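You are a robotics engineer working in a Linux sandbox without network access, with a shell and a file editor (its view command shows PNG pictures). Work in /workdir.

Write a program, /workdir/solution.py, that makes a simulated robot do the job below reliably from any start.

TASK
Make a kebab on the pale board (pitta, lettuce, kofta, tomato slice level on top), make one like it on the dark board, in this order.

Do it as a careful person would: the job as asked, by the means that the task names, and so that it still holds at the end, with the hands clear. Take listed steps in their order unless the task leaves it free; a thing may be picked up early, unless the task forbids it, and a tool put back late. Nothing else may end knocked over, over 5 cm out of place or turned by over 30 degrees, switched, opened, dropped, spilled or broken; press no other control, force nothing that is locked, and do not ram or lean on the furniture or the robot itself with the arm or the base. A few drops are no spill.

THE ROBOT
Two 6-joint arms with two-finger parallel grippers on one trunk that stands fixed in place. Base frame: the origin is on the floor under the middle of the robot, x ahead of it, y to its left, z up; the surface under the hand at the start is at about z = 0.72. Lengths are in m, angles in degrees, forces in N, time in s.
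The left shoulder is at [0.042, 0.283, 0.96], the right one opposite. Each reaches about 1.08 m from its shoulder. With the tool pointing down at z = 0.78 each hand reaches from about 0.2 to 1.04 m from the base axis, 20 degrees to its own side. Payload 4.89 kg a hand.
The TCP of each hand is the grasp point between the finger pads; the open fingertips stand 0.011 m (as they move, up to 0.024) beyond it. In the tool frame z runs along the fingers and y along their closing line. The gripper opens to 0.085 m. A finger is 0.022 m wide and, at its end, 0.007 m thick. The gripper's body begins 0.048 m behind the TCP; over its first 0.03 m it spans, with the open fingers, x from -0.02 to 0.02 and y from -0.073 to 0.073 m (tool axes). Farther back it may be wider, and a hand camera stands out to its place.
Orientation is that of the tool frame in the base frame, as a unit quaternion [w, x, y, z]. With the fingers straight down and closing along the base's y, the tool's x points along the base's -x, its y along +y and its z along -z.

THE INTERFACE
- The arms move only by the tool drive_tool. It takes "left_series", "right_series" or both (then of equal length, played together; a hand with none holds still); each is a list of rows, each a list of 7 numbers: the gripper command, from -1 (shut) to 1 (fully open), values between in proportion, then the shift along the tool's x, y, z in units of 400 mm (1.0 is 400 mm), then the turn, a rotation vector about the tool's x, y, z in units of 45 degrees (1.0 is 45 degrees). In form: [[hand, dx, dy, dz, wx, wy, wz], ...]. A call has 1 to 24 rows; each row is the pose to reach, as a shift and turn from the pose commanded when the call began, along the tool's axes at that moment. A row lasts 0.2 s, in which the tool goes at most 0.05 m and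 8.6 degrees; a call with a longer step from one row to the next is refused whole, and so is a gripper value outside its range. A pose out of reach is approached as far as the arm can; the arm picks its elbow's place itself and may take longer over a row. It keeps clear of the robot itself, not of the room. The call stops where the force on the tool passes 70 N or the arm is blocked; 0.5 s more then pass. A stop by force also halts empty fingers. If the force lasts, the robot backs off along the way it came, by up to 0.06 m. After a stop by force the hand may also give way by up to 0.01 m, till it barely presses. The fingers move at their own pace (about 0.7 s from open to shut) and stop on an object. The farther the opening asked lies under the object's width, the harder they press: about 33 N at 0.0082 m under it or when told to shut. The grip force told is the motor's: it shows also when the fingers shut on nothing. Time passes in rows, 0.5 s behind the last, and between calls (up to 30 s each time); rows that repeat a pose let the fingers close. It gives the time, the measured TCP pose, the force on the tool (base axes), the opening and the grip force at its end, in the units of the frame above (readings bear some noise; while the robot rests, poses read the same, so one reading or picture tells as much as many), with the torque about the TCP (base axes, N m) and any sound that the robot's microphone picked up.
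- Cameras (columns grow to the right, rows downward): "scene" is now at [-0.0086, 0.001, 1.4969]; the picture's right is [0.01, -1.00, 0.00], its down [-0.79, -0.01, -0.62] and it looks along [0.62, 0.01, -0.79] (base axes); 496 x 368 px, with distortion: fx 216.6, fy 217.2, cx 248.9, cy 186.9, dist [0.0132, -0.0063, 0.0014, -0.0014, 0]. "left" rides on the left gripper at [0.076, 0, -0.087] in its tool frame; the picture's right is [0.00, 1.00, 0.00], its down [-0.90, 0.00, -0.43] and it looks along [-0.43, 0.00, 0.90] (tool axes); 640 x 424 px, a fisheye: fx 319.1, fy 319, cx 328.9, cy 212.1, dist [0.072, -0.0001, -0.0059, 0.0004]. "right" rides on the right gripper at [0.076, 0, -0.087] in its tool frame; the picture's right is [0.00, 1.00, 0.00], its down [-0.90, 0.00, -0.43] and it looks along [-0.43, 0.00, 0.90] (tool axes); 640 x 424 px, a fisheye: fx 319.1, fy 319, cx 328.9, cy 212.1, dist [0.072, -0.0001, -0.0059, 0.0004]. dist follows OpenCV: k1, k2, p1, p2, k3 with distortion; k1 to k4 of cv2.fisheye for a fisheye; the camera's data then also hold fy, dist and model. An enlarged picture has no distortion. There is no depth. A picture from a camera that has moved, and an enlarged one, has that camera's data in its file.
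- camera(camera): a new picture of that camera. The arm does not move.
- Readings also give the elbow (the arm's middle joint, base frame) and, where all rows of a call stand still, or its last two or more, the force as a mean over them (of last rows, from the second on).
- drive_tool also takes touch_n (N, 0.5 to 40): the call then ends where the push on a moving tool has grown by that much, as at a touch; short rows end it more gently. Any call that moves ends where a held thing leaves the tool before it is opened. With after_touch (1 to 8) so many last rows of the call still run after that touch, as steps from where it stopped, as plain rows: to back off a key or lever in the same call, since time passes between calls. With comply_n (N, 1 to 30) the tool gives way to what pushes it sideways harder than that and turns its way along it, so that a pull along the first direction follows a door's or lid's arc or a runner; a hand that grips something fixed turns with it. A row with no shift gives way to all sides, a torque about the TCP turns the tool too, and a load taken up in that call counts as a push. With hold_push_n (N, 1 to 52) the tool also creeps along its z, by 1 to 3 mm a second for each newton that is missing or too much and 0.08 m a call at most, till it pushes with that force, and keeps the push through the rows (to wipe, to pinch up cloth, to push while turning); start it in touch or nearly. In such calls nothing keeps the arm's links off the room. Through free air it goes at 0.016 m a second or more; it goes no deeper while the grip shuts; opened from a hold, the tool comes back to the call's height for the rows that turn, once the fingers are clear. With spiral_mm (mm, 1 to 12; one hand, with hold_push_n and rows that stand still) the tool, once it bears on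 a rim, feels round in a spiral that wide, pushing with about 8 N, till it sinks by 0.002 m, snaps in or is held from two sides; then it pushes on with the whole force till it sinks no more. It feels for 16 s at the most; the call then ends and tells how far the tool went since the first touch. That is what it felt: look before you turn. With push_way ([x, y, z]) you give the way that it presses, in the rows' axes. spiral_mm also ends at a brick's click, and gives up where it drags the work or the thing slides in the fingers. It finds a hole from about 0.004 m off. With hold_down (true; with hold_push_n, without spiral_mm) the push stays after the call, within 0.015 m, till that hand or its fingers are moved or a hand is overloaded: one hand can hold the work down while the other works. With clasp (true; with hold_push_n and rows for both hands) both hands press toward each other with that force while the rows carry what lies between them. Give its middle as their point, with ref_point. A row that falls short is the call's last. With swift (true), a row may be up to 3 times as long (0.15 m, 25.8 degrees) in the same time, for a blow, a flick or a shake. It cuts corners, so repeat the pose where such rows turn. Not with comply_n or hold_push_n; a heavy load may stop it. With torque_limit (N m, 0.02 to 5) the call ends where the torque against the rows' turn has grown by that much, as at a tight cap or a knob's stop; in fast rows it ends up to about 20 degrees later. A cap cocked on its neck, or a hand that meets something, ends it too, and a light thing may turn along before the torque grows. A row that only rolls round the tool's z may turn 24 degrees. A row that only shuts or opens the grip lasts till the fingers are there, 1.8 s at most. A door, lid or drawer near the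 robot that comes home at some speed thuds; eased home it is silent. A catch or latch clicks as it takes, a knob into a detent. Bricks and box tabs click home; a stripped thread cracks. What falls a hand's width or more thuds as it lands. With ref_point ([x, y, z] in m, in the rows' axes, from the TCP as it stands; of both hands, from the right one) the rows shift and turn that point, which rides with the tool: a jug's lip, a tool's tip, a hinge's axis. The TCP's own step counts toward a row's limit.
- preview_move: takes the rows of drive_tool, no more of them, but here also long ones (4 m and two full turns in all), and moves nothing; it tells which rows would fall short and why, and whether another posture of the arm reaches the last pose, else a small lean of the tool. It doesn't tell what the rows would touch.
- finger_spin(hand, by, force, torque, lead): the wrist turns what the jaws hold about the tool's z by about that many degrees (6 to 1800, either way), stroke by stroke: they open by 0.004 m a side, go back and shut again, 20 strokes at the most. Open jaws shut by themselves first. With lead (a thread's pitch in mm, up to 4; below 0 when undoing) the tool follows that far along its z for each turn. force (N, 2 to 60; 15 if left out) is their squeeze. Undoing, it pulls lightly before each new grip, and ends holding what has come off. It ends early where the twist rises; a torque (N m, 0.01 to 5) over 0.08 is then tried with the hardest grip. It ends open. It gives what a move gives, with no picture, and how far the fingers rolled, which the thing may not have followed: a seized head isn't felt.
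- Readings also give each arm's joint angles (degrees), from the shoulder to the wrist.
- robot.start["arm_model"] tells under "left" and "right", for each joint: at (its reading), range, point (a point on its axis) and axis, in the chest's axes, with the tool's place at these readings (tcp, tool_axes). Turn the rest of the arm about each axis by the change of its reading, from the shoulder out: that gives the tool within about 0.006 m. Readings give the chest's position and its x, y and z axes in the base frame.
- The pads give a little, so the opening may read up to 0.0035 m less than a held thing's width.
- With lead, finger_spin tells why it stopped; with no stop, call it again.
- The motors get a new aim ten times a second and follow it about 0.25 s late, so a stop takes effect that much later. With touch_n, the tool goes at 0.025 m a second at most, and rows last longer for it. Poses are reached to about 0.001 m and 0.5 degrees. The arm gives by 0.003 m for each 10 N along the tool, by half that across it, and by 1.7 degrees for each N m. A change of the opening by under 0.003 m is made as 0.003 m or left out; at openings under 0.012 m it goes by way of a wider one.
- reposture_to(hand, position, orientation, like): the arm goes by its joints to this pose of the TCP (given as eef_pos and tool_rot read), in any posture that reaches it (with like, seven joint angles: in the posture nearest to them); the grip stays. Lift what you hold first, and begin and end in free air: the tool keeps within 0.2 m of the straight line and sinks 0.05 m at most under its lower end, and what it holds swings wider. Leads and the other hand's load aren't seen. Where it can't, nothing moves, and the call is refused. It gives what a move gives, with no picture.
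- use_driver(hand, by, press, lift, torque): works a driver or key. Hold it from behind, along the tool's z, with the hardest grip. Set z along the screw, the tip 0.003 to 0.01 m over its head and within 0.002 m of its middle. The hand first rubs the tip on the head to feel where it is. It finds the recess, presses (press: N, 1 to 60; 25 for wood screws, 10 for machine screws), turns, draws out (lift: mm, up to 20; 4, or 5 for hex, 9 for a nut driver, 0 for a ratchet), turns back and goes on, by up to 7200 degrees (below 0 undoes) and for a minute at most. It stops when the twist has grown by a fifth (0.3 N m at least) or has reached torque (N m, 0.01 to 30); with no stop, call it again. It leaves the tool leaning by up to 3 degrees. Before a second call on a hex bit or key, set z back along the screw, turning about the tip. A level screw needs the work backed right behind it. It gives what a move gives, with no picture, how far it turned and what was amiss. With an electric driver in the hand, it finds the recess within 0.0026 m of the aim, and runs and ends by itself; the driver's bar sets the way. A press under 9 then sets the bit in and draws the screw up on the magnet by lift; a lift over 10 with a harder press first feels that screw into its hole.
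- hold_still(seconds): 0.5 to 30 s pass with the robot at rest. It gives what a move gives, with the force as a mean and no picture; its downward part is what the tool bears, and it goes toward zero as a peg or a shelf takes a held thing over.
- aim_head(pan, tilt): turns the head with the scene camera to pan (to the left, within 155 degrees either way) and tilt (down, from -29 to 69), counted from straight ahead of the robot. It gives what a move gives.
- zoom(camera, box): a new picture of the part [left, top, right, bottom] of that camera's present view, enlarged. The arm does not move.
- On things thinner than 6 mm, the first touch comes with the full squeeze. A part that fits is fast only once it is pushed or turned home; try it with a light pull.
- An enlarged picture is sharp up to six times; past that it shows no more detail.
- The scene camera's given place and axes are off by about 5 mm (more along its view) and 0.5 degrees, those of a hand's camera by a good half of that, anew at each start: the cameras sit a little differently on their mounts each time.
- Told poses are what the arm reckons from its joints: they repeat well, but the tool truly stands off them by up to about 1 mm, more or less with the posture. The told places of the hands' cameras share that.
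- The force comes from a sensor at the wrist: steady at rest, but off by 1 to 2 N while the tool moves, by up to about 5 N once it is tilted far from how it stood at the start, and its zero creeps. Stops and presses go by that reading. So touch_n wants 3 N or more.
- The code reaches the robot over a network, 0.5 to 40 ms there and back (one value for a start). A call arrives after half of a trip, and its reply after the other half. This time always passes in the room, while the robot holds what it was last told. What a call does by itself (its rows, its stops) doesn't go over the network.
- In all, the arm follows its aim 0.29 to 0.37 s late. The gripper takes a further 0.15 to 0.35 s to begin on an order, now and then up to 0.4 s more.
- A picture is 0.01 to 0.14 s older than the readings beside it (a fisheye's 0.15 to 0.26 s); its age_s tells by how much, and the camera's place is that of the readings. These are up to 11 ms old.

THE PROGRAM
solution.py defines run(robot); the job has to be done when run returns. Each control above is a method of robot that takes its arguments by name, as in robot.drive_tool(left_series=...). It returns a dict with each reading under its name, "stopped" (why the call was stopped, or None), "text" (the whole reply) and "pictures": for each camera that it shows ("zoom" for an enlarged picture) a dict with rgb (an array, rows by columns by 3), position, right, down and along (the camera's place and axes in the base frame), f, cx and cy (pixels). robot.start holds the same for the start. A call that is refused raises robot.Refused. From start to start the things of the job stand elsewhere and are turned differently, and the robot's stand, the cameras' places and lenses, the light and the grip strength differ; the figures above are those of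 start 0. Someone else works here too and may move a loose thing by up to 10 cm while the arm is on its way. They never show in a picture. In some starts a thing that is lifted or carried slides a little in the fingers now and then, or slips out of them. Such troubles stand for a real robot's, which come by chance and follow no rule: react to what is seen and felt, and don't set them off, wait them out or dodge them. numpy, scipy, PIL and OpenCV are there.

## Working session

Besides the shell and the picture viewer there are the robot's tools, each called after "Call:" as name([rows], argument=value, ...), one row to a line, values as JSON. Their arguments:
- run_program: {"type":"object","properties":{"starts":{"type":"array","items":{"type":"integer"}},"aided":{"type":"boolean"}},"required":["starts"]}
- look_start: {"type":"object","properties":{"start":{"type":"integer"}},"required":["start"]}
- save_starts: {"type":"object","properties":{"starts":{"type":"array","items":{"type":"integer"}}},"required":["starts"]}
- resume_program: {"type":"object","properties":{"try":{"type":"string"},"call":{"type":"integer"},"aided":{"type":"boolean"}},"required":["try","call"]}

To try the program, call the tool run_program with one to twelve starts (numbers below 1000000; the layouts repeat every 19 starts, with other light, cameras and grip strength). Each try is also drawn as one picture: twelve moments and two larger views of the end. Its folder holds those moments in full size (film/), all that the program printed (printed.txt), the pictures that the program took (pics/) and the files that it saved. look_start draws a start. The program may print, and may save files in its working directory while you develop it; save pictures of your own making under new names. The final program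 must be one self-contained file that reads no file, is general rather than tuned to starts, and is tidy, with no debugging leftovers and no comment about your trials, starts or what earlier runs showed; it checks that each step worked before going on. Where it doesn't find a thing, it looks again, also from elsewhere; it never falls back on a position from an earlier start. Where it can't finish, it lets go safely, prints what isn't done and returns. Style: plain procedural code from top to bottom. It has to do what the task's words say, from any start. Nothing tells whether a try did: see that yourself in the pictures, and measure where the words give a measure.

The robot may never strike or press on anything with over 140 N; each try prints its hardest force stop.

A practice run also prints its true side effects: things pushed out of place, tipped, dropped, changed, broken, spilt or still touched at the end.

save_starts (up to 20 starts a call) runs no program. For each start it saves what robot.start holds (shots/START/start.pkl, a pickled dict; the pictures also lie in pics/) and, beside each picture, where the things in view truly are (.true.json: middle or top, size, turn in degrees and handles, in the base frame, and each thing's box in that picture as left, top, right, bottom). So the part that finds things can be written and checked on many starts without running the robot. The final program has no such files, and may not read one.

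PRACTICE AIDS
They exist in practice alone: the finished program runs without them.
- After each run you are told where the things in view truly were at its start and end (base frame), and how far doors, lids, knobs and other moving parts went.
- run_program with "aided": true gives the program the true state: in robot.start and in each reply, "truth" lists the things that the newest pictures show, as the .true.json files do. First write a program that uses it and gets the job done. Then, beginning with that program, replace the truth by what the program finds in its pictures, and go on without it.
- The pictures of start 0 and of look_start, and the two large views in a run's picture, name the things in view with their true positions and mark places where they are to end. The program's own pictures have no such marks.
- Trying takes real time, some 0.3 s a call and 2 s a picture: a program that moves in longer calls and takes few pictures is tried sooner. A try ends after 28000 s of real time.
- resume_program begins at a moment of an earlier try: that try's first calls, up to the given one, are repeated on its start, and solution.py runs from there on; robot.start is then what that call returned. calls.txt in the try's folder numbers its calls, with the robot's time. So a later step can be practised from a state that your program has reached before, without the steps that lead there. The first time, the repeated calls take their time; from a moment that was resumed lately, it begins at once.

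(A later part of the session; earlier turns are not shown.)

Call:
run_program(starts=[1,2,3,4,5,6,7,8,10,11,12,13], aided=true)

```text
start 1: the program ran to its end; ended at 244 s after 187 calls; force stops 0; side effects: none; picture: runs/016_start1/film.png
truly, at the start (base frame, m): warm pitta middle [0.484, 0.404, 0.751]; warm pitta middle [0.777, 0.371, 0.751]; cos lettuce leaf middle [0.535, -0.346, 0.732], turned -105.0 degrees; cos lettuce leaf middle [0.631, -0.371, 0.732], turned -105.0 degrees; lamb kofta middle [0.386, -0.31, 0.734]; lamb kofta middle [0.455, -0.33, 0.733]; tomato slice middle [0.723, 0.197, 0.729]; tomato slice middle [0.736, 0.122, 0.729]; pale board middle [0.435, 0.21, 0.729], turned -25.0 degrees; dark board middle [0.461, -0.011, 0.729], turned 178.0 degrees; slatted trivet middle [0.484, 0.403, 0.734], turned -55.0 degrees; white tomato dish middle [0.729, 0.159, 0.724], turned -80.0 degrees; white fillings tray middle [0.513, -0.341, 0.726], turned -105.0 degrees; slatted trivet middle [0.777, 0.372, 0.734], turned -80.0 degrees
truly, at the end (base frame, m): warm pitta middle [0.432, 0.21, 0.741]; warm pitta middle [0.453, -0.018, 0.741]; cos lettuce leaf middle [0.455, -0.02, 0.75], turned 175.0 degrees; cos lettuce leaf middle [0.429, 0.207, 0.75], turned 150.0 degrees; lamb kofta middle [0.456, -0.019, 0.756]; lamb kofta middle [0.434, 0.205, 0.756]; tomato slice middle [0.462, -0.016, 0.77]; tomato slice middle [0.427, 0.211, 0.77]; pale board middle [0.435, 0.21, 0.729], turned -25.0 degrees; dark board middle [0.461, -0.011, 0.729], turned 178.0 degrees; slatted trivet middle [0.485, 0.402, 0.734], turned -55.0 degrees; white fillings tray middle [0.513, -0.341, 0.726], turned -105.0 degrees
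| err [0. 0.] true z 0.729 yaw None
  #173 t=225.2 r rows 1 p [0.7234, 0.1973, 0.7657] F [0.4, 0.1, 0.1] w 0.0612 gf 0.0   
  #174 t=227.9 r rows 11 p [0.7231, 0.1976, 0.7426] F [0.0, 0.7, 0.9] w 0.0612 gf 0.2 {'touch_n': 3} STOP stopped in row 11 (right hand): the force on the tool changed by as much as was asked; the commanded pose now  
  #175 t=228.7 r rows 1 p [0.7233, 0.1964, 0.7478] F [0.2, 0.3, -0.5] w 0.0612 gf 0.1   
  #176 t=230.1 r rows 1 p [0.7231, 0.1965, 0.7484] F [-0.1, 0.7, 2.0] w 0.042 gf 2.2   
  #177 t=231.3 r rows 1 p [0.7232, 0.1965, 0.7482] F [0.4, 0.9, 2.9] w 0.0409 gf 3.7   
 pick_filling: tomato [0.723 0.197] yaw 0 z 0.7241 fit 0.85 | err [0. 0.] true z 0.729 yaw None
  #178 t=233.9 r rows 10 p [0.4918, 0.0567, 0.8412] F [0.9, 0.9, -0.2] w 0.0401 gf 2.3   
      TRUTH t=233.9 tomato slice [0.493, 0.057, 0.817] yaw None tilt None top 0.825 corners [[0.478, 0.074, 0.815], [0.473, 0.045, 0.814], [0.506, 0.04, 0.819], [0.51, 0.071, 0.818]]
  #179 t=None camera {'camera': 'right'}
 follow_stack: True kofta [ 0.454 -0.018] yaw 174 z 0.7495 fit 0.60 | err [-2.  1.] true z 0.757 yaw None
 slid: tomato [0.4862 0.0554] yaw 0 z 0.8185 fit 0.56 | err [-5.8 -1.6] true z 0.817 yaw None
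  #180 t=235.4 r rows 4 p [0.4601, -0.0164, 0.8137] F [0.2, 0.5, 0.1] w 0.0401 gf 1.9   
      TRUTH t=235.4 tomato slice [0.461, -0.016, 0.79] yaw None tilt None top 0.798 corners [[0.447, 0.001, 0.788], [0.442, -0.028, 0.787], [0.475, -0.033, 0.792], [0.478, -0.002, 0.79]]
  #181 t=237.2 r rows 6 p [0.4607, -0.0161, 0.7915] F [0.1, 0.8, 1.5] w 0.0405 gf 3.1 {'touch_n': 3}  
      TRUTH t=237.2 tomato slice [0.461, -0.016, 0.769] yaw None tilt None top 0.776 corners [[0.447, 0.001, 0.768], [0.442, -0.028, 0.768], [0.475, -0.033, 0.77], [0.48, -0.004, 0.77]]
  #182 t=238.4 r rows 1 p [0.4607, -0.0161, 0.7915] F [0.0, 0.7, 0.6] w 0.0564 gf 0.0   
  #183 t=239.6 r rows 3 p [0.4599, -0.0163, 0.8208] F [0.3, 0.2, -1.2] w 0.0564 gf 0.0   
 choose_hand: right
  #185 t=240.8 r rows 3 p [0.4839, -0.0226, 0.8775] F [-0.3, 0.3, -0.3] w 0.0851 gf 0.1   
  #186 t=None camera {'camera': 'right'}
 spot: tomato [ 0.461 -0.017] yaw 0 z 0.7675 fit 0.75 | err [-1. -1.] true z 0.77 yaw None
 inspect: tomato [ 0.461 -0.017] yaw 0 z 0.7675 fit 0.75 | err [-1. -1.] true z 0.77 yaw None
 lies_right: True
 add_layer: True
  #187 t=244.1 r rows 13 p [0.4505, -0.5606, 1.0094] F [-0.6, 0.6, 0.4] w 0.0851 gf 0.1   
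Both kebabs are made.
real 1798256113.3897016 670.9353866577148 robot 244.1

start 2: the program ran to its end; ended at 274 s after 195 calls; force stops 0; side effects: none; picture: runs/016_start2/film.png
truly, at the start (base frame, m): warm pitta middle [0.536, 0.471, 0.751]; warm pitta middle [0.807, 0.341, 0.751]; cos lettuce leaf middle [0.621, -0.28, 0.732], turned -89.0 degrees; cos lettuce leaf middle [0.72, -0.278, 0.732], turned -89.0 degrees; lamb kofta middle [0.468, -0.286, 0.734]; lamb kofta middle [0.539, -0.287, 0.733]; tomato slice middle [0.878, 0.063, 0.729]; tomato slice middle [0.841, -0.003, 0.729]; pale board middle [0.487, 0.238, 0.729], turned 93.0 degrees; dark board middle [0.678, -0.035, 0.729], turned -88.0 degrees; white fillings tray middle [0.598, -0.282, 0.726], turned -89.0 degrees; slatted trivet middle [0.536, 0.47, 0.734], turned -70.0 degrees; slatted trivet middle [0.808, 0.341, 0.734], turned -123.0 degrees
truly, at the end (base frame, m): warm pitta middle [0.676, -0.03, 0.741]; warm pitta middle [0.484, 0.245, 0.741]; cos lettuce leaf middle [0.671, -0.017, 0.75], turned -92.0 degrees; cos lettuce leaf middle [0.481, 0.242, 0.75], turned -88.0 degrees; lamb kofta middle [0.671, -0.018, 0.756]; lamb kofta middle [0.482, 0.237, 0.756]; tomato slice middle [0.671, -0.018, 0.77]; tomato slice middle [0.483, 0.235, 0.77]; pale board middle [0.487, 0.238, 0.729], turned 93.0 degrees; dark board middle [0.678, -0.035, 0.729], turned -88.0 degrees; slatted trivet middle [0.536, 0.47, 0.734], turned -70.0 degrees; white fillings tray middle [0.598, -0.282, 0.726], turned -89.0 degrees
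w None
  #180 t=245.0 l rows 1 p [0.8804, 0.0626, 0.765] F [-0.6, -0.4, -0.1] w 0.0609 gf 0.0   
  #181 t=247.7 l rows 11 p [0.8805, 0.0632, 0.7428] F [-0.6, 0.5, 0.7] w 0.0609 gf 0.0 {'touch_n': 3} STOP stopped in row 11 (left hand): the force on the tool changed by as much as was asked; the commanded pose now l 
  #182 t=248.7 l rows 1 p [0.8774, 0.0624, 0.7477] F [-0.4, -0.5, -0.5] w 0.0609 gf 0.1   
  #183 t=250.0 l rows 1 p [0.8774, 0.0624, 0.7479] F [0.1, -0.6, -0.1] w 0.0432 gf 1.2   
  #184 t=251.3 l rows 1 p [0.8774, 0.0624, 0.7482] F [-0.1, -0.6, 0.4] w 0.0403 gf 3.8   
 pick_filling: tomato [0.878 0.063] yaw 0 z 0.7243 fit 0.88 | err [0. 1.] true z 0.729 yaw None
  #185 t=255.0 l rows 15 p [0.7514, 0.0088, 0.8418] F [0.5, -0.6, -0.7] w 0.0403 gf 3.1   
      TRUTH t=255.0 tomato slice [0.752, 0.009, 0.821] yaw None tilt None top 0.826 corners [[0.74, 0.029, 0.82], [0.738, -0.009, 0.821], [0.763, -0.01, 0.821], [0.765, 0.027, 0.821]]
  #186 t=None camera {'camera': 'left'}
 follow_stack: True kofta [ 0.671  -0.0187] yaw 88 z 0.7495 fit 0.55 | err [-0.  -0.7] true z 0.757 yaw None
 slid: None
  #187 t=256.7 l rows 4 p [0.6704, -0.0191, 0.8143] F [0.0, 0.0, -0.9] w 0.0403 gf 3.3   
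      TRUTH t=256.7 tomato slice [0.67, -0.018, 0.793] yaw None tilt None top 0.798 corners [[0.659, 0.001, 0.793], [0.657, -0.036, 0.793], [0.682, -0.038, 0.793], [0.684, 0.0, 0.793]]
  #188 t=258.6 l rows 6 p [0.6707, -0.0191, 0.7921] F [-0.1, 0.1, 0.2] w 0.0403 gf 3.6 {'touch_n': 3}  
      TRUTH t=258.6 tomato slice [0.671, -0.018, 0.771] yaw None tilt None top 0.776 corners [[0.659, 0.001, 0.771], [0.657, -0.036, 0.771], [0.682, -0.038, 0.771], [0.684, 0.0, 0.771]]
  #189 t=260.1 l rows 1 p [0.6707, -0.0191, 0.7921] F [0.0, 0.6, 0.4] w 0.0563 gf 0.0   
  #190 t=261.5 l rows 3 p [0.6707, -0.0188, 0.821] F [-0.2, -0.3, -0.3] w 0.0563 gf 0.1   
  #191 t=265.6 l rows 16 p [0.4492, 0.5593, 1.0102] F [0.2, -0.8, 0.1] w 0.0853 gf 0.1   
 choose_hand: right
  #193 t=270.1 r rows 14 p [0.6718, 0.0104, 0.8774] F [-1.1, -0.3, 0.2] w 0.0847 gf 0.0   
  #194 t=None camera {'camera': 'right'}
 spot: tomato [ 0.671  -0.0187] yaw 0 z 0.7675 fit 0.77 | err [-0.  -0.7] true z 0.77 yaw None
 inspect: tomato [ 0.671  -0.0187] yaw 0 z 0.7675 fit 0.77 | err [-0.  -0.7] true z 0.77 yaw None
 lies_right: True
 add_layer: True
  #195 t=273.7 r rows 14 p [0.4496, -0.5608, 1.0111] F [-0.4, 0.3, 0.2] w 0.0847 gf 0.0   
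Both kebabs are made.
real 1798256064.083199 738.6685230731964 robot 273.7

start 3: the program ran to its end; ended at 287 s after 214 calls; force stops 0; side effects: none; picture: runs/016_start3/film.png
truly, at the start (base frame, m): warm pitta middle [0.55, 0.214, 0.745]; warm pitta middle [0.746, 0.192, 0.751]; cos lettuce leaf middle [0.63, -0.489, 0.732], turned -78.0 degrees; cos lettuce leaf middle [0.727, -0.468, 0.732], turned -78.0 degrees; lamb kofta middle [0.481, -0.524, 0.734]; lamb kofta middle [0.551, -0.511, 0.733]; tomato slice middle [0.771, -0.183, 0.729]; tomato slice middle [0.746, -0.255, 0.729]; pale board middle [0.498, 0.034, 0.729], turned -98.0 degrees; dark board middle [0.536, -0.249, 0.729], turned 5.0 degrees; white fillings tray middle [0.608, -0.495, 0.726], turned -78.0 degrees; slatted trivet middle [0.585, 0.25, 0.734], turned -90.0 degrees; slatted trivet middle [0.746, 0.193, 0.734], turned -120.0 degrees; white tomato dish middle [0.759, -0.219, 0.724], turned -109.0 degrees
truly, at the end (base frame, m): warm pitta middle [0.538, -0.253, 0.743]; warm pitta middle [0.495, 0.041, 0.741]; cos lettuce leaf middle [0.527, -0.252, 0.752], turned 30.0 degrees; cos lettuce leaf middle [0.491, 0.039, 0.75], turned -99.0 degrees; lamb kofta middle [0.521, -0.254, 0.758]; lamb kofta middle [0.49, 0.034, 0.756]; tomato slice middle [0.49, 0.038, 0.77]; tomato slice middle [0.532, -0.249, 0.772]; pale board middle [0.498, 0.034, 0.729], turned -98.0 degrees; dark board middle [0.536, -0.249, 0.729], turned 5.0 degrees; white fillings tray middle [0.608, -0.495, 0.726], turned -78.0 degrees; slatted trivet middle [0.585, 0.25, 0.734], turned -90.0 degrees
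 gf 0.0   
  #199 t=None camera {'camera': 'right'}
 spot: tomato [ 0.514 -0.263] yaw 0 z 0.7675 fit 0.72 | err [1. 0.] true z 0.771 yaw None
  #200 t=269.1 r rows 1 p [0.5139, -0.2636, 0.8072] F [0.4, 0.0, 0.3] w 0.0611 gf 0.0   
  #201 t=271.9 r rows 11 p [0.5136, -0.2635, 0.7773] F [0.3, 0.1, 1.2] w 0.0611 gf 0.1 {'touch_n': 3}  
  #202 t=272.8 r rows 1 p [0.5136, -0.2634, 0.7908] F [0.1, -0.1, 0.0] w 0.0611 gf 0.0   
  #203 t=274.3 r rows 1 p [0.5136, -0.2634, 0.791] F [-0.1, 0.0, 0.7] w 0.0422 gf 1.8   
  #204 t=275.5 r rows 1 p [0.5137, -0.2633, 0.7914] F [0.1, 0.0, 1.1] w 0.0403 gf 3.1   
 pick_filling: tomato [ 0.514 -0.263] yaw 0 z 0.7675 fit 0.72 | err [1. 0.] true z 0.769 yaw None
  #205 t=277.2 r rows 5 p [0.5333, -0.1748, 0.8413] F [0.1, -0.3, -0.5] w 0.0399 gf 1.6   
      TRUTH t=277.2 tomato slice [0.533, -0.174, 0.816] yaw None tilt None top 0.823 corners [[0.544, -0.155, 0.816], [0.514, -0.163, 0.818], [0.521, -0.193, 0.816], [0.552, -0.185, 0.818]]
  #206 t=None camera {'camera': 'right'}
 follow_stack: True kofta [ 0.527 -0.251] yaw 27 z 0.7495 fit 0.60 | err [6. 2.] true z 0.759 yaw None
 slid: tomato [ 0.5283 -0.1766] yaw 0 z 0.8185 fit 0.62 | err [-4.7 -2.6] true z 0.816 yaw None
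  #207 t=278.6 r rows 3 p [0.5325, -0.2492, 0.814] F [0.0, 0.6, 0.2] w 0.0399 gf 2.0   
      TRUTH t=278.6 tomato slice [0.532, -0.249, 0.789] yaw None tilt None top 0.795 corners [[0.541, -0.228, 0.789], [0.512, -0.24, 0.79], [0.523, -0.269, 0.788], [0.552, -0.258, 0.791]]
  #208 t=280.4 r rows 6 p [0.5325, -0.2492, 0.7922] F [0.0, 0.1, 1.7] w 0.0403 gf 3.1 {'touch_n': 3}  
      TRUTH t=280.4 tomato slice [0.532, -0.249, 0.77] yaw None tilt None top 0.775 corners [[0.542, -0.228, 0.77], [0.512, -0.24, 0.769], [0.523, -0.269, 0.769], [0.553, -0.258, 0.77]]
  #209 t=281.7 r rows 1 p [0.5325, -0.2492, 0.7917] F [-0.2, 0.2, 0.1] w 0.0564 gf 0.0   
  #210 t=282.9 r rows 3 p [0.5321, -0.2493, 0.8218] F [0.2, 0.1, -0.6] w 0.0564 gf 0.1   
 choose_hand: right
  #212 t=284.2 r rows 3 p [0.5534, -0.2378, 0.8783] F [0.1, 0.3, 0.3] w 0.0851 gf 0.0   
  #213 t=None camera {'camera': 'right'}
 spot: tomato [ 0.534 -0.249] yaw 0 z 0.7675 fit 0.70 | err [2. 0.] true z 0.772 yaw None
 inspect: tomato [ 0.534 -0.249] yaw 0 z 0.7675 fit 0.70 | err [2. 0.] true z 0.772 yaw None
 lies_right: True
 add_layer: True
  #214 t=286.7 r rows 9 p [0.4502, -0.56, 1.0108] F [-0.1, 0.3, 0.1] w 0.0851 gf 0.0   
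Both kebabs are made.
real 1798256117.5868716 1010.3814651966095 robot 286.7

start 4: the program ran to its end; ended at 339 s after 287 calls; force stops 0; side effects: none; picture: runs/016_start4/film.png
truly, at the start (base frame, m): warm pitta middle [0.583, 0.417, 0.751]; warm pitta middle [0.894, 0.389, 0.751]; cos lettuce leaf middle [0.871, -0.24, 0.732], turned -106.0 degrees; cos lettuce leaf middle [0.965, -0.268, 0.732], turned -106.0 degrees; lamb kofta middle [0.722, -0.201, 0.734]; lamb kofta middle [0.79, -0.223, 0.733]; tomato slice middle [0.863, 0.1, 0.729]; tomato slice middle [0.863, 0.024, 0.729]; pale board middle [0.616, 0.194, 0.729], turned 171.0 degrees; dark board middle [0.478, -0.022, 0.729], turned 8.0 degrees; slatted trivet middle [0.582, 0.416, 0.734], turned -121.0 degrees; white fillings tray middle [0.848, -0.236, 0.726], turned -106.0 degrees; slatted trivet middle [0.894, 0.389, 0.734], turned -123.0 degrees; white tomato dish middle [0.863, 0.062, 0.724], turned -90.0 degrees
truly, at the end (base frame, m): warm pitta middle [0.612, 0.194, 0.741]; warm pitta middle [0.483, -0.025, 0.741]; cos lettuce leaf middle [0.577, 0.099, 0.735], turned -163.0 degrees; cos lettuce leaf middle [0.612, 0.193, 0.751], turned 171.0 degrees; lamb kofta middle [0.722, -0.201, 0.734]; lamb kofta middle [0.607, 0.194, 0.756]; tomato slice middle [0.863, 0.1, 0.729]; tomato slice middle [0.607, 0.194, 0.77]; pale board middle [0.616, 0.194, 0.729], turned 171.0 degrees; dark board middle [0.478, -0.024, 0.729], turned 7.0 degrees; slatted trivet middle [0.582, 0.416, 0.734], turned -121.0 degrees
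5077, 0.0865, 0.7616] F [1.3, 0.1, 0.0] w 0.0314 gf 0.0   
  #268 t=313.7 r rows 1 p [0.5077, 0.0865, 0.7616] F [1.4, 0.1, 0.2] w 0.0285 gf 0.1   
  #269 t=315.2 r rows 1 p [0.5077, 0.0866, 0.7616] F [1.1, -0.1, 0.0] w 0.0253 gf 0.1   
  #270 t=316.6 r rows 1 p [0.5077, 0.0866, 0.7616] F [1.3, 0.1, 0.0] w 0.0224 gf 0.1   
  #271 t=317.9 r rows 1 p [0.5077, 0.0865, 0.7616] F [1.4, -0.2, -0.1] w 0.0506 gf 0.0   
 pick_filling: None
 choose_hand: right
  #273 t=319.8 r rows 6 p [0.6038, 0.1096, 0.8346] F [0.5, -0.2, 0.5] w 0.0851 gf 0.1   
  #274 t=None camera {'camera': 'right'}
 spot: lettuce [0.5775 0.1037] yaw 11 z 0.7240 fit 0.77 | err [4.5 3.7] true z 0.734 yaw -170.0
 inspect: lettuce [0.5775 0.1037] yaw 11 z 0.7240 fit 0.77 | err [4.5 3.7] true z 0.734 yaw -170.0
 lies_right: False
 choose_grip: {'cost': 0.5303, 'along': -0.06, 'turn': 0.0, 'width': 0.049, 'across': 0.0, 'opening': 0.057}
  #275 t=321.6 r rows 5 p [0.5186, 0.0926, 0.7839] F [0.6, 0.0, 0.7] w 0.0573 gf 0.1   
  #276 t=None camera {'camera': 'right'}
 spot: lettuce [0.5785 0.1027] yaw 14 z 0.7240 fit 0.51 | err [5.5 2.7] true z 0.734 yaw -170.0
  #277 t=322.6 r rows 1 p [0.5201, 0.0882, 0.7651] F [0.4, -0.5, 0.5] w 0.0573 gf 0.1   
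  #278 t=324.1 r rows 11 p [0.52, 0.088, 0.7582] F [1.3, -0.5, 1.2] w 0.0573 gf 0.4 {'touch_n': 3} STOP stopped in row 5 (right hand): the force on the tool changed by as much as was asked; the commanded pose now l 
  #279 t=325.0 r rows 1 p [0.5208, 0.0884, 0.7622] F [0.5, -0.7, 0.3] w 0.0573 gf 0.0   
  #280 t=326.2 r rows 1 p [0.5208, 0.0885, 0.7623] F [0.4, 0.0, 0.0] w 0.0493 gf 0.4   
  #281 t=327.7 r rows 1 p [0.5207, 0.0885, 0.7624] F [0.3, -0.2, 0.3] w 0.0464 gf 0.5   
  #282 t=329.2 r rows 1 p [0.5207, 0.0888, 0.762] F [0.6, -0.3, 0.1] w 0.0422 gf 0.3   
      TRUTH t=329.2 cos lettuce leaf [0.575, 0.1, 0.735] yaw -165.0 tilt 19 top None
  #283 t=330.6 r rows 1 p [0.5206, 0.0888, 0.762] F [0.5, -0.5, 0.3] w 0.0397 gf 0.4   
  #284 t=332.1 r rows 1 p [0.5206, 0.0889, 0.7621] F [0.5, -0.2, 0.2] w 0.0365 gf 0.1   
  #285 t=333.6 r rows 1 p [0.5206, 0.0889, 0.7621] F [0.5, -0.6, 0.1] w 0.0323 gf 0.1   
  #286 t=335.0 r rows 1 p [0.5206, 0.0889, 0.7621] F [0.5, -0.5, 0.1] w 0.0576 gf 0.0   
 pick_filling: None
 add_layer: False
  #287 t=339.4 r rows 18 p [0.4488, -0.5605, 1.0085] F [1.1, -0.2, -0.1] w 0.0851 gf 0.1   
Not done: the kebab on the dark board lacks its lettuce and all that comes after it.
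real 1798256063.9210799 899.9813630580902 robot 339.4

start 5: the program ran to its end; ended at 141 s after 108 calls; force stops 0; side effects: none; picture: runs/016_start5/film.png
truly, at the start (base frame, m): warm pitta middle [0.676, 0.364, 0.751]; warm pitta middle [0.861, 0.327, 0.751]; cos lettuce leaf middle [0.702, -0.382, 0.732], turned -89.0 degrees; cos lettuce leaf middle [0.801, -0.381, 0.732], turned -89.0 degrees; lamb kofta middle [0.549, -0.386, 0.734]; lamb kofta middle [0.62, -0.388, 0.733]; tomato slice middle [0.913, 0.127, 0.729]; tomato slice middle [0.872, 0.062, 0.729]; pale board middle [0.635, 0.163, 0.729], turned 2.0 degrees; dark board middle [0.605, -0.088, 0.729], turned -40.0 degrees; slatted trivet middle [0.676, 0.364, 0.734], turned -97.0 degrees; white fillings tray middle [0.679, -0.384, 0.726], turned -89.0 degrees; slatted trivet middle [0.861, 0.327, 0.734], turned -66.0 degrees; white tomato dish middle [0.893, 0.094, 0.724], turned -122.0 degrees
truly, at the end (base frame, m): warm pitta middle [0.633, 0.164, 0.741]; warm pitta middle [0.861, 0.327, 0.751]; cos lettuce leaf middle [0.635, 0.168, 0.75], turned -175.0 degrees; cos lettuce leaf middle [0.801, -0.381, 0.732], turned -89.0 degrees; lamb kofta middle [0.549, -0.386, 0.734]; lamb kofta middle [0.632, 0.168, 0.756]; tomato slice middle [0.913, 0.127, 0.729]; tomato slice middle [0.872, 0.062, 0.729]; pale board middle [0.635, 0.163, 0.729], turned 2.0 degrees; dark board middle [0.605, -0.088, 0.729], turned -40.0 degrees; slatted trivet middle [0.676, 0.364, 0.734], turned -97.0 degrees; white fillings tray middle [0.679, -0.384, 0.726], turned -89.0 degrees
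yaw None tilt None top 0.833 corners [[0.729, 0.061, 0.819], [0.613, 0.062, 0.806], [0.616, 0.026, 0.807], [0.729, 0.034, 0.813]]
  #92 t=None camera {'camera': 'right'}
 follow_stack: True lettuce [0.635 0.168] yaw 5 z 0.7450 fit 0.81 | err [0. 0.] true z 0.752 yaw -175.0
 slid: None
  #93 t=124.3 r rows 6 p [0.6359, 0.1684, 0.8007] F [-0.8, 0.3, -0.3] w 0.0308 gf 4.0   
      TRUTH t=124.3 lamb kofta [0.632, 0.168, 0.776] yaw None tilt None top 0.792 corners [[0.692, 0.182, 0.778], [0.576, 0.184, 0.764], [0.579, 0.148, 0.765], [0.692, 0.155, 0.772]]
  #94 t=126.2 r rows 6 p [0.6364, 0.1683, 0.779] F [-0.6, -0.7, 0.0] w 0.0308 gf 4.3 {'touch_n': 3}  
      TRUTH t=126.2 lamb kofta [0.632, 0.168, 0.759] yaw None tilt None top 0.77 corners [[0.692, 0.183, 0.756], [0.574, 0.184, 0.754], [0.578, 0.148, 0.753], [0.693, 0.155, 0.758]]
  #95 t=127.4 r rows 1 p [0.6364, 0.1683, 0.7791] F [-0.3, -0.5, 0.5] w 0.0534 gf 0.0   
  #96 t=128.6 r rows 3 p [0.6361, 0.1683, 0.8088] F [-0.5, 0.0, -0.6] w 0.0534 gf 0.0   
 choose_hand: right
  #98 t=130.4 r rows 3 p [0.666, 0.1696, 0.8616] F [-0.9, 0.3, 0.2] w 0.085 gf 0.0   
  #99 t=None camera {'camera': 'right'}
 spot: kofta [0.632 0.169] yaw 2 z 0.7495 fit 0.59 | err [0. 1.] true z 0.756 yaw None
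 inspect: kofta [0.632 0.169] yaw 2 z 0.7495 fit 0.59 | err [0. 1.] true z 0.756 yaw None
 lies_right: True
 add_layer: True
 choose_hand: right
  #101 t=132.3 r rows 6 p [0.828, 0.0854, 0.8416] F [-0.3, 0.1, 0.0] w 0.085 gf 0.1   
  #102 t=None camera {'camera': 'right'}
 spot: tomato [0.873 0.063] yaw 0 z 0.7240 fit 0.83 | err [1. 1.] true z 0.729 yaw None
 inspect: tomato [0.873 0.063] yaw 0 z 0.7240 fit 0.83 | err [1. 1.] true z 0.729 yaw None
 lies_right: False
 choose_grip: {'cost': -0.16, 'along': 0.0, 'turn': 0.0, 'width': 0.045, 'across': 0.0, 'opening': 0.061}
  #103 t=133.9 r rows 4 p [0.8302, 0.0828, 0.842] F [-0.8, 0.4, 0.4] w 0.0612 gf 0.0   
  #104 t=None camera {'camera': 'right'}
 spot: tomato [0.874 0.062] yaw 0 z 0.7240 fit 0.82 | err [2. 0.] true z 0.729 yaw None
  #105 t=134.8 r rows 4 p [0.8325, 0.0813, 0.8418] F [-0.5, 0.0, 0.4] w 0.0612 gf 0.0   
  #106 t=136.8 r rows 22 p [0.837, 0.077, 0.8245] F [-0.5, -0.3, 0.6] w 0.0612 gf 0.0 {'touch_n': 3}  
  #107 t=141.3 r rows 19 p [0.4499, -0.56, 1.0119] F [-0.5, 0.2, -0.1] w 0.085 gf 0.0   
Not done: the kebabs are unfinished, as the robot refused a call (row 1 steps farther than a row can; nothing moved).
real 1798256174.9476056 318.0993468761444 robot 141.3

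start 6: the program ran to its end; ended at 251 s after 187 calls; force stops 0; side effects: none; picture: runs/016_start6/film.png
truly, at the start (base frame, m): warm pitta middle [0.507, 0.411, 0.751]; warm pitta middle [0.786, 0.324, 0.751]; cos lettuce leaf middle [0.648, -0.342, 0.732], turned -102.0 degrees; cos lettuce leaf middle [0.745, -0.363, 0.732], turned -102.0 degrees; lamb kofta middle [0.498, -0.312, 0.734]; lamb kofta middle [0.567, -0.33, 0.733]; tomato slice middle [0.776, 0.097, 0.729]; tomato slice middle [0.768, 0.022, 0.729]; pale board middle [0.548, 0.179, 0.729], turned -107.0 degrees; dark board middle [0.589, -0.074, 0.729], turned -97.0 degrees; white fillings tray middle [0.625, -0.339, 0.726], turned -102.0 degrees; white tomato dish middle [0.772, 0.059, 0.724], turned -96.0 degrees; slatted trivet middle [0.507, 0.41, 0.734], turned -91.0 degrees; slatted trivet middle [0.786, 0.324, 0.734], turned -66.0 degrees
truly, at the end (base frame, m): warm pitta middle [0.54, 0.389, 0.743]; warm pitta middle [0.551, 0.172, 0.741]; cos lettuce leaf middle [0.55, 0.174, 0.75], turned -105.0 degrees; cos lettuce leaf middle [0.745, -0.363, 0.732], turned -102.0 degrees; lamb kofta middle [0.498, -0.312, 0.734]; lamb kofta middle [0.55, 0.169, 0.756]; tomato slice middle [0.776, 0.097, 0.729]; tomato slice middle [0.55, 0.169, 0.77]; pale board middle [0.548, 0.179, 0.729], turned -107.0 degrees; dark board middle [0.589, -0.074, 0.729], turned -97.0 degrees; slatted trivet middle [0.509, 0.422, 0.734], turned -93.0 degrees; white fillings tray middle [0.625, -0.339, 0.726], turned -102.0 degrees
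in row 3 (left hand): the force on the tool changed by as much as was asked; the commanded pose now li 
  #159 t=214.8 l rows 1 p [0.4882, 0.3356, 0.7722] F [-0.1, -0.3, 0.2] w 0.0048 gf 0.2 {'hold_push_n': 3}  
  #160 t=216.4 l rows 1 p [0.4882, 0.3355, 0.7724] F [-0.4, -0.5, 0.2] w 0.0108 gf 0.1   
  #161 t=217.9 l rows 1 p [0.4882, 0.3355, 0.7721] F [-0.6, -0.5, 1.2] w 0.0403 gf 0.0   
      TRUTH t=217.9 slatted trivet [0.509, 0.422, 0.734] yaw -93.0 tilt 0 top None
 pinch_pitta: False
 choose_hand: left
  #163 t=219.7 l rows 5 p [0.5535, 0.3707, 0.8707] F [-0.5, 0.1, 0.0] w 0.0852 gf 0.1   
  #164 t=None camera {'camera': 'left'}
 spot: None
  #165 t=221.2 l rows 3 p [0.5534, 0.371, 0.9709] F [0.0, -0.4, 0.1] w 0.0852 gf 0.0   
  #166 t=None camera {'camera': 'left'}
 spot: None
 inspect: None
  #167 t=223.2 l rows 6 p [0.4507, 0.5597, 1.0107] F [0.2, -0.3, 0.3] w 0.0852 gf 0.0   
  #168 t=None camera {'camera': 'scene'}
  #169 t=None zoom {'camera': 'scene', 'box': [91, 126, 459, 285]}
 spot: None
  #170 t=225.9 l rows 7 p [0.4207, 0.2995, 0.9807] F [-0.4, -0.3, 0.3] w 0.0852 gf 0.1   
  #171 t=None camera {'camera': 'left'}
 spot: None
  #172 t=228.3 l rows 7 p [0.7204, 0.2995, 0.9807] F [0.2, 0.3, 0.1] w 0.0852 gf 0.1   
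  #173 t=None camera {'camera': 'left'}
 spot: None
  #174 t=231.6 l rows 7 p [0.7205, 0.0004, 0.9803] F [0.0, 0.5, 0.0] w 0.0852 gf 0.0   
  #175 t=None camera {'camera': 'left'}
 spot: None
  #176 t=234.9 l rows 7 p [0.4204, -0.0001, 0.9805] F [0.5, 0.3, -0.3] w 0.0852 gf 0.0   
  #177 t=None camera {'camera': 'left'}
 spot: None
  #178 t=238.5 l rows 13 p [0.4506, 0.5594, 1.0104] F [-0.4, 0.3, 0.3] w 0.0852 gf 0.0   
  #179 t=240.4 r rows 6 p [0.4189, -0.2998, 0.9805] F [-0.5, 0.1, 0.2] w 0.0852 gf 0.1   
  #180 t=None camera {'camera': 'right'}
 spot: None
  #181 t=242.8 r rows 7 p [0.72, -0.2989, 0.9798] F [-0.3, 0.4, 0.2] w 0.0852 gf 0.1   
  #182 t=None camera {'camera': 'right'}
 spot: None
  #183 t=245.1 r rows 7 p [0.7191, 0.0008, 0.9802] F [-0.4, 0.4, -0.8] w 0.0852 gf 0.1   
  #184 t=None camera {'camera': 'right'}
 spot: None
  #185 t=247.5 r rows 7 p [0.4187, -0.0008, 0.9802] F [-0.4, -0.4, 0.3] w 0.0852 gf 0.0   
  #186 t=None camera {'camera': 'right'}
 spot: None
 search: None
 add_layer: False
  #187 t=251.1 r rows 13 p [0.4502, -0.56, 1.011] F [0.0, 0.8, 0.1] w 0.0852 gf 0.1   
Not done: the kebab on the dark board lacks its pitta and all that comes after it.
real 1798256169.3956566 632.7522320747375 robot 251.1

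start 7: the program ran to its end; ended at 329 s after 248 calls; force stops 0; side effects: none; picture: runs/016_start7/film.png
truly, at the start (base frame, m): warm pitta middle [0.573, 0.475, 0.751]; warm pitta middle [0.762, 0.42, 0.751]; cos lettuce leaf middle [0.714, -0.296, 0.732], turned -92.0 degrees; cos lettuce leaf middle [0.813, -0.299, 0.732], turned -92.0 degrees; lamb kofta middle [0.56, -0.294, 0.734]; lamb kofta middle [0.632, -0.299, 0.733]; tomato slice middle [0.779, 0.096, 0.729]; tomato slice middle [0.792, 0.021, 0.729]; pale board middle [0.475, 0.214, 0.729], turned -125.0 degrees; dark board middle [0.517, -0.028, 0.729], turned 169.0 degrees; white fillings tray middle [0.691, -0.297, 0.726], turned -92.0 degrees; slatted trivet middle [0.573, 0.474, 0.734], turned -90.0 degrees; slatted trivet middle [0.762, 0.421, 0.734], turned -61.0 degrees
truly, at the end (base frame, m): warm pitta middle [0.486, 0.22, 0.741]; warm pitta middle [0.509, -0.03, 0.741]; cos lettuce leaf middle [0.515, -0.032, 0.75], turned 167.0 degrees; cos lettuce leaf middle [0.483, 0.216, 0.75], turned -124.0 degrees; lamb kofta middle [0.485, 0.221, 0.756]; lamb kofta middle [0.518, -0.033, 0.756]; tomato slice middle [0.511, -0.031, 0.77]; tomato slice middle [0.486, 0.22, 0.77]; pale board middle [0.475, 0.214, 0.729], turned -125.0 degrees; dark board middle [0.517, -0.028, 0.729], turned 169.0 degrees; slatted trivet middle [0.574, 0.47, 0.734], turned -91.0 degrees; slatted trivet middle [0.762, 0.421, 0.734], turned -61.0 degrees
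ne camera {'camera': 'right'}
 spot: tomato [0.7802 0.0969] yaw 0 z 0.7240 fit 0.86 | err [ 0.2 -0.1] true z 0.729 yaw None
  #234 t=308.6 r rows 1 p [0.7805, 0.0973, 0.7646] F [0.7, 0.4, 1.2] w 0.0607 gf 0.1   
  #235 t=311.3 r rows 11 p [0.7805, 0.0976, 0.7429] F [0.2, 0.1, 1.8] w 0.0611 gf 0.3 {'touch_n': 3} STOP stopped in row 11 (right hand): the force on the tool changed by as much as was asked; the commanded pose now  
  #236 t=312.2 r rows 1 p [0.7794, 0.0961, 0.7474] F [0.4, 0.2, 0.6] w 0.0607 gf 0.1   
  #237 t=313.6 r rows 1 p [0.7794, 0.0961, 0.7475] F [0.8, 0.2, 1.1] w 0.0432 gf 0.1   
  #238 t=314.9 r rows 1 p [0.7794, 0.0961, 0.7478] F [0.0, 0.3, 1.1] w 0.0389 gf 3.7   
 pick_filling: tomato [0.7802 0.0969] yaw 0 z 0.7244 fit 0.86 | err [0.2 0.9] true z 0.729 yaw None
  #239 t=317.4 r rows 9 p [0.5606, 0.0383, 0.8423] F [0.6, 0.0, 0.9] w 0.0389 gf 3.2   
      TRUTH t=317.4 tomato slice [0.561, 0.038, 0.823] yaw None tilt None top 0.828 corners [[0.546, 0.055, 0.823], [0.54, 0.029, 0.823], [0.576, 0.021, 0.823], [0.582, 0.047, 0.823]]
  #240 t=None camera {'camera': 'right'}
 follow_stack: True kofta [ 0.511 -0.03 ] yaw 165 z 0.7495 fit 0.58 | err [-7.  3.] true z 0.756 yaw None
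 slid: None
  #241 t=319.1 r rows 4 p [0.5109, -0.0314, 0.8142] F [0.6, 0.7, 0.6] w 0.0389 gf 4.0   
      TRUTH t=319.1 tomato slice [0.511, -0.031, 0.795] yaw None tilt None top 0.8 corners [[0.496, -0.014, 0.795], [0.49, -0.04, 0.795], [0.526, -0.049, 0.795], [0.532, -0.023, 0.795]]
  #242 t=321.0 r rows 6 p [0.5109, -0.0309, 0.7924] F [0.5, 0.4, 0.0] w 0.0389 gf 3.8 {'touch_n': 3}  
      TRUTH t=321.0 tomato slice [0.511, -0.031, 0.773] yaw None tilt None top 0.778 corners [[0.496, -0.014, 0.773], [0.49, -0.04, 0.773], [0.526, -0.049, 0.773], [0.532, -0.023, 0.773]]
  #243 t=322.4 r rows 1 p [0.5109, -0.0309, 0.7924] F [0.5, 0.2, 0.2] w 0.0561 gf 0.0   
  #244 t=323.7 r rows 3 p [0.5107, -0.0309, 0.822] F [1.0, -0.2, -0.5] w 0.0561 gf 0.1   
 choose_hand: right
  #246 t=325.7 r rows 3 p [0.5399, -0.0384, 0.8781] F [0.2, 0.6, 0.2] w 0.0848 gf 0.0   
  #247 t=None camera {'camera': 'right'}
 spot: tomato [ 0.511 -0.031] yaw 0 z 0.7675 fit 0.80 | err [0. 0.] true z 0.77 yaw None
 inspect: tomato [ 0.511 -0.031] yaw 0 z 0.7675 fit 0.80 | err [0. 0.] true z 0.77 yaw None
 lies_right: True
 add_layer: True
  #248 t=329.2 r rows 13 p [0.4504, -0.5607, 1.0108] F [0.6, 0.6, 0.1] w 0.0848 gf 0.2   
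Both kebabs are made.
real 1798256173.95821 871.2623403072357 robot 329.2

start 8: the program ran to its end; ended at 255 s after 192 calls; force stops 0; side effects: none; picture: runs/016_start8/film.png
truly, at the start (base frame, m): warm pitta middle [0.474, 0.328, 0.751]; warm pitta middle [0.748, 0.235, 0.751]; cos lettuce leaf middle [0.556, -0.409, 0.732], turned -85.0 degrees; cos lettuce leaf middle [0.654, -0.4, 0.732], turned -85.0 degrees; lamb kofta middle [0.403, -0.424, 0.734]; lamb kofta middle [0.475, -0.421, 0.733]; tomato slice middle [0.767, 0.066, 0.729]; tomato slice middle [0.732, -0.001, 0.729]; pale board middle [0.568, 0.085, 0.729], turned -95.0 degrees; dark board middle [0.452, -0.161, 0.729], turned 98.0 degrees; white fillings tray middle [0.533, -0.412, 0.726], turned -85.0 degrees; slatted trivet middle [0.473, 0.327, 0.734], turned -114.0 degrees; slatted trivet middle [0.748, 0.236, 0.734], turned -73.0 degrees; white tomato dish middle [0.749, 0.033, 0.724], turned -117.0 degrees
truly, at the end (base frame, m): warm pitta middle [0.458, -0.159, 0.741]; warm pitta middle [0.566, 0.088, 0.741]; cos lettuce leaf middle [0.459, -0.166, 0.75], turned -74.0 degrees; cos lettuce leaf middle [0.565, 0.083, 0.75], turned -95.0 degrees; lamb kofta middle [0.459, -0.168, 0.757]; lamb kofta middle [0.564, 0.078, 0.756]; tomato slice middle [0.458, -0.166, 0.77]; tomato slice middle [0.565, 0.083, 0.77]; pale board middle [0.568, 0.085, 0.729], turned -95.0 degrees; dark board middle [0.452, -0.161, 0.729], turned 98.0 degrees; white fillings tray middle [0.533, -0.412, 0.726], turned -85.0 degrees; slatted trivet middle [0.474, 0.327, 0.734], turned -114.0 degrees
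mera': 'right'}
 spot: tomato [0.766 0.068] yaw 0 z 0.7240 fit 0.88 | err [-1.  2.] true z 0.729 yaw None
  #178 t=234.9 r rows 1 p [0.7676, 0.0671, 0.7661] F [-0.2, 0.7, 1.0] w 0.0609 gf 0.0   
  #179 t=237.6 r rows 11 p [0.7674, 0.067, 0.7423] F [0.2, 0.5, 1.2] w 0.0611 gf 0.1 {'touch_n': 3} STOP stopped in row 11 (right hand): the force on the tool changed by as much as was asked; the commanded pose now  
  #180 t=238.5 r rows 1 p [0.7664, 0.0679, 0.7476] F [0.0, -0.1, 0.6] w 0.0609 gf 0.0   
  #181 t=239.8 r rows 1 p [0.7664, 0.0678, 0.7477] F [0.0, -0.1, 0.7] w 0.0433 gf 0.9   
  #182 t=241.7 r rows 1 p [0.7664, 0.0679, 0.7481] F [-0.2, -0.2, 0.9] w 0.0403 gf 3.7   
 pick_filling: tomato [0.766 0.068] yaw 0 z 0.7238 fit 0.88 | err [-1.  1.] true z 0.729 yaw None
  #183 t=245.0 r rows 13 p [0.5417, -0.1742, 0.8418] F [0.0, 0.1, 0.2] w 0.0403 gf 2.8   
      TRUTH t=245.0 tomato slice [0.542, -0.175, 0.822] yaw None tilt None top 0.827 corners [[0.549, -0.153, 0.822], [0.525, -0.16, 0.822], [0.535, -0.196, 0.822], [0.559, -0.19, 0.822]]
  #184 t=None camera {'camera': 'right'}
 follow_stack: True kofta [ 0.457 -0.165] yaw 105 z 0.7495 fit 0.55 | err [-2.  3.] true z 0.757 yaw None
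 slid: None
  #185 t=246.6 r rows 4 p [0.4566, -0.1655, 0.8135] F [-0.3, 0.2, 0.4] w 0.0403 gf 3.6   
      TRUTH t=246.6 tomato slice [0.457, -0.166, 0.793] yaw None tilt None top 0.798 corners [[0.464, -0.144, 0.793], [0.44, -0.151, 0.793], [0.45, -0.187, 0.793], [0.474, -0.18, 0.793]]
  #186 t=248.5 r rows 6 p [0.4575, -0.1659, 0.7919] F [-0.5, 0.5, 0.6] w 0.0403 gf 3.6 {'touch_n': 3}  
      TRUTH t=248.5 tomato slice [0.458, -0.166, 0.772] yaw None tilt None top 0.777 corners [[0.465, -0.145, 0.772], [0.441, -0.151, 0.772], [0.451, -0.188, 0.772], [0.475, -0.181, 0.772]]
  #187 t=249.8 r rows 1 p [0.4576, -0.1659, 0.7918] F [-0.5, 0.0, 1.1] w 0.0565 gf 0.1   
  #188 t=251.0 r rows 3 p [0.4569, -0.166, 0.8217] F [0.2, 0.0, 0.3] w 0.0565 gf 0.0   
 choose_hand: right
  #190 t=252.3 r rows 3 p [0.465, -0.1946, 0.8779] F [0.0, 0.4, 0.6] w 0.0853 gf 0.0   
  #191 t=None camera {'camera': 'right'}
 spot: tomato [ 0.458 -0.167] yaw 0 z 0.7675 fit 0.75 | err [ 0. -1.] true z 0.77 yaw None
 inspect: tomato [ 0.458 -0.167] yaw 0 z 0.7675 fit 0.75 | err [ 0. -1.] true z 0.77 yaw None
 lies_right: True
 add_layer: True
  #192 t=255.2 r rows 10 p [0.4502, -0.5615, 1.0097] F [-0.4, 0.1, 0.1] w 0.0853 gf 0.1   
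Both kebabs are made.
real 1798256111.7793994 716.0766825675964 robot 255.2

start 10: the program ran to its end; ended at 153 s after 121 calls; force stops 0; side effects: none; picture: runs/016_start10/film.png
truly, at the start (base frame, m): warm pitta middle [0.615, 0.415, 0.751]; warm pitta middle [0.794, 0.447, 0.751]; cos lettuce leaf middle [0.768, -0.316, 0.732], turned -87.0 degrees; cos lettuce leaf middle [0.867, -0.311, 0.732], turned -87.0 degrees; lamb kofta middle [0.615, -0.327, 0.734]; lamb kofta middle [0.686, -0.326, 0.733]; tomato slice middle [0.837, -0.002, 0.729]; tomato slice middle [0.873, -0.069, 0.729]; pale board middle [0.596, 0.194, 0.729], turned 122.0 degrees; dark board middle [0.592, -0.071, 0.729], turned 163.0 degrees; slatted trivet middle [0.614, 0.415, 0.734], turned -116.0 degrees; slatted trivet middle [0.794, 0.447, 0.734], turned -78.0 degrees; white fillings tray middle [0.745, -0.319, 0.726], turned -87.0 degrees; white tomato dish middle [0.855, -0.036, 0.724], turned -61.0 degrees
truly, at the end (base frame, m): warm pitta middle [0.59, 0.202, 0.741]; warm pitta middle [0.794, 0.447, 0.751]; cos lettuce leaf middle [0.714, -0.18, 0.734], turned -106.0 degrees; cos lettuce leaf middle [0.589, 0.199, 0.752], turned -58.0 degrees; lamb kofta middle [0.615, -0.327, 0.734]; lamb kofta middle [0.689, -0.328, 0.733]; tomato slice middle [0.837, -0.002, 0.729]; tomato slice middle [0.873, -0.069, 0.729]; pale board middle [0.596, 0.194, 0.729], turned 122.0 degrees; dark board middle [0.592, -0.071, 0.729], turned 163.0 degrees; slatted trivet middle [0.614, 0.415, 0.734], turned -116.0 degrees
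camera': 'right'}
 spot: lettuce [ 0.82  -0.331] yaw 95 z 0.7240 fit 0.85 | err [-1.  1.] true z 0.732 yaw -86.0
  #107 t=130.5 r rows 2 p [0.8228, -0.3607, 0.8355] F [-0.5, 0.1, 0.6] w 0.0851 gf 0.1   
  #108 t=None camera {'camera': 'right'}
 spot: lettuce [ 0.819 -0.332] yaw 95 z 0.7240 fit 0.86 | err [-2. -0.] true z 0.732 yaw -86.0
 inspect: lettuce [ 0.819 -0.332] yaw 95 z 0.7240 fit 0.86 | err [-2. -0.] true z 0.732 yaw -86.0
 lies_right: False
 choose_grip: {'cost': -0.1598, 'along': -0.038, 'turn': 0.0, 'width': 0.063, 'across': 0.0, 'opening': 0.079}
  #109 t=132.4 r rows 2 p [0.8226, -0.3704, 0.7771] F [0.0, 0.1, 1.3] w 0.0792 gf 0.0   
  #110 t=None camera {'camera': 'right'}
 spot: lettuce [ 0.82  -0.332] yaw 95 z 0.7240 fit 0.76 | err [-1. -0.] true z 0.732 yaw -86.0
  #111 t=133.4 r rows 1 p [0.8238, -0.3703, 0.76] F [-0.3, 0.2, 0.7] w 0.0792 gf 0.1   
  #112 t=136.1 r rows 11 p [0.8238, -0.3703, 0.7367] F [-0.4, -0.4, 1.1] w 0.0792 gf 0.0 {'touch_n': 3} STOP stopped in row 11 (right hand): the force on the tool changed by as much as was asked; the commanded pose now  
  #113 t=137.0 r rows 1 p [0.8227, -0.3694, 0.7438] F [-0.8, 0.2, 0.3] w 0.0792 gf 0.0   
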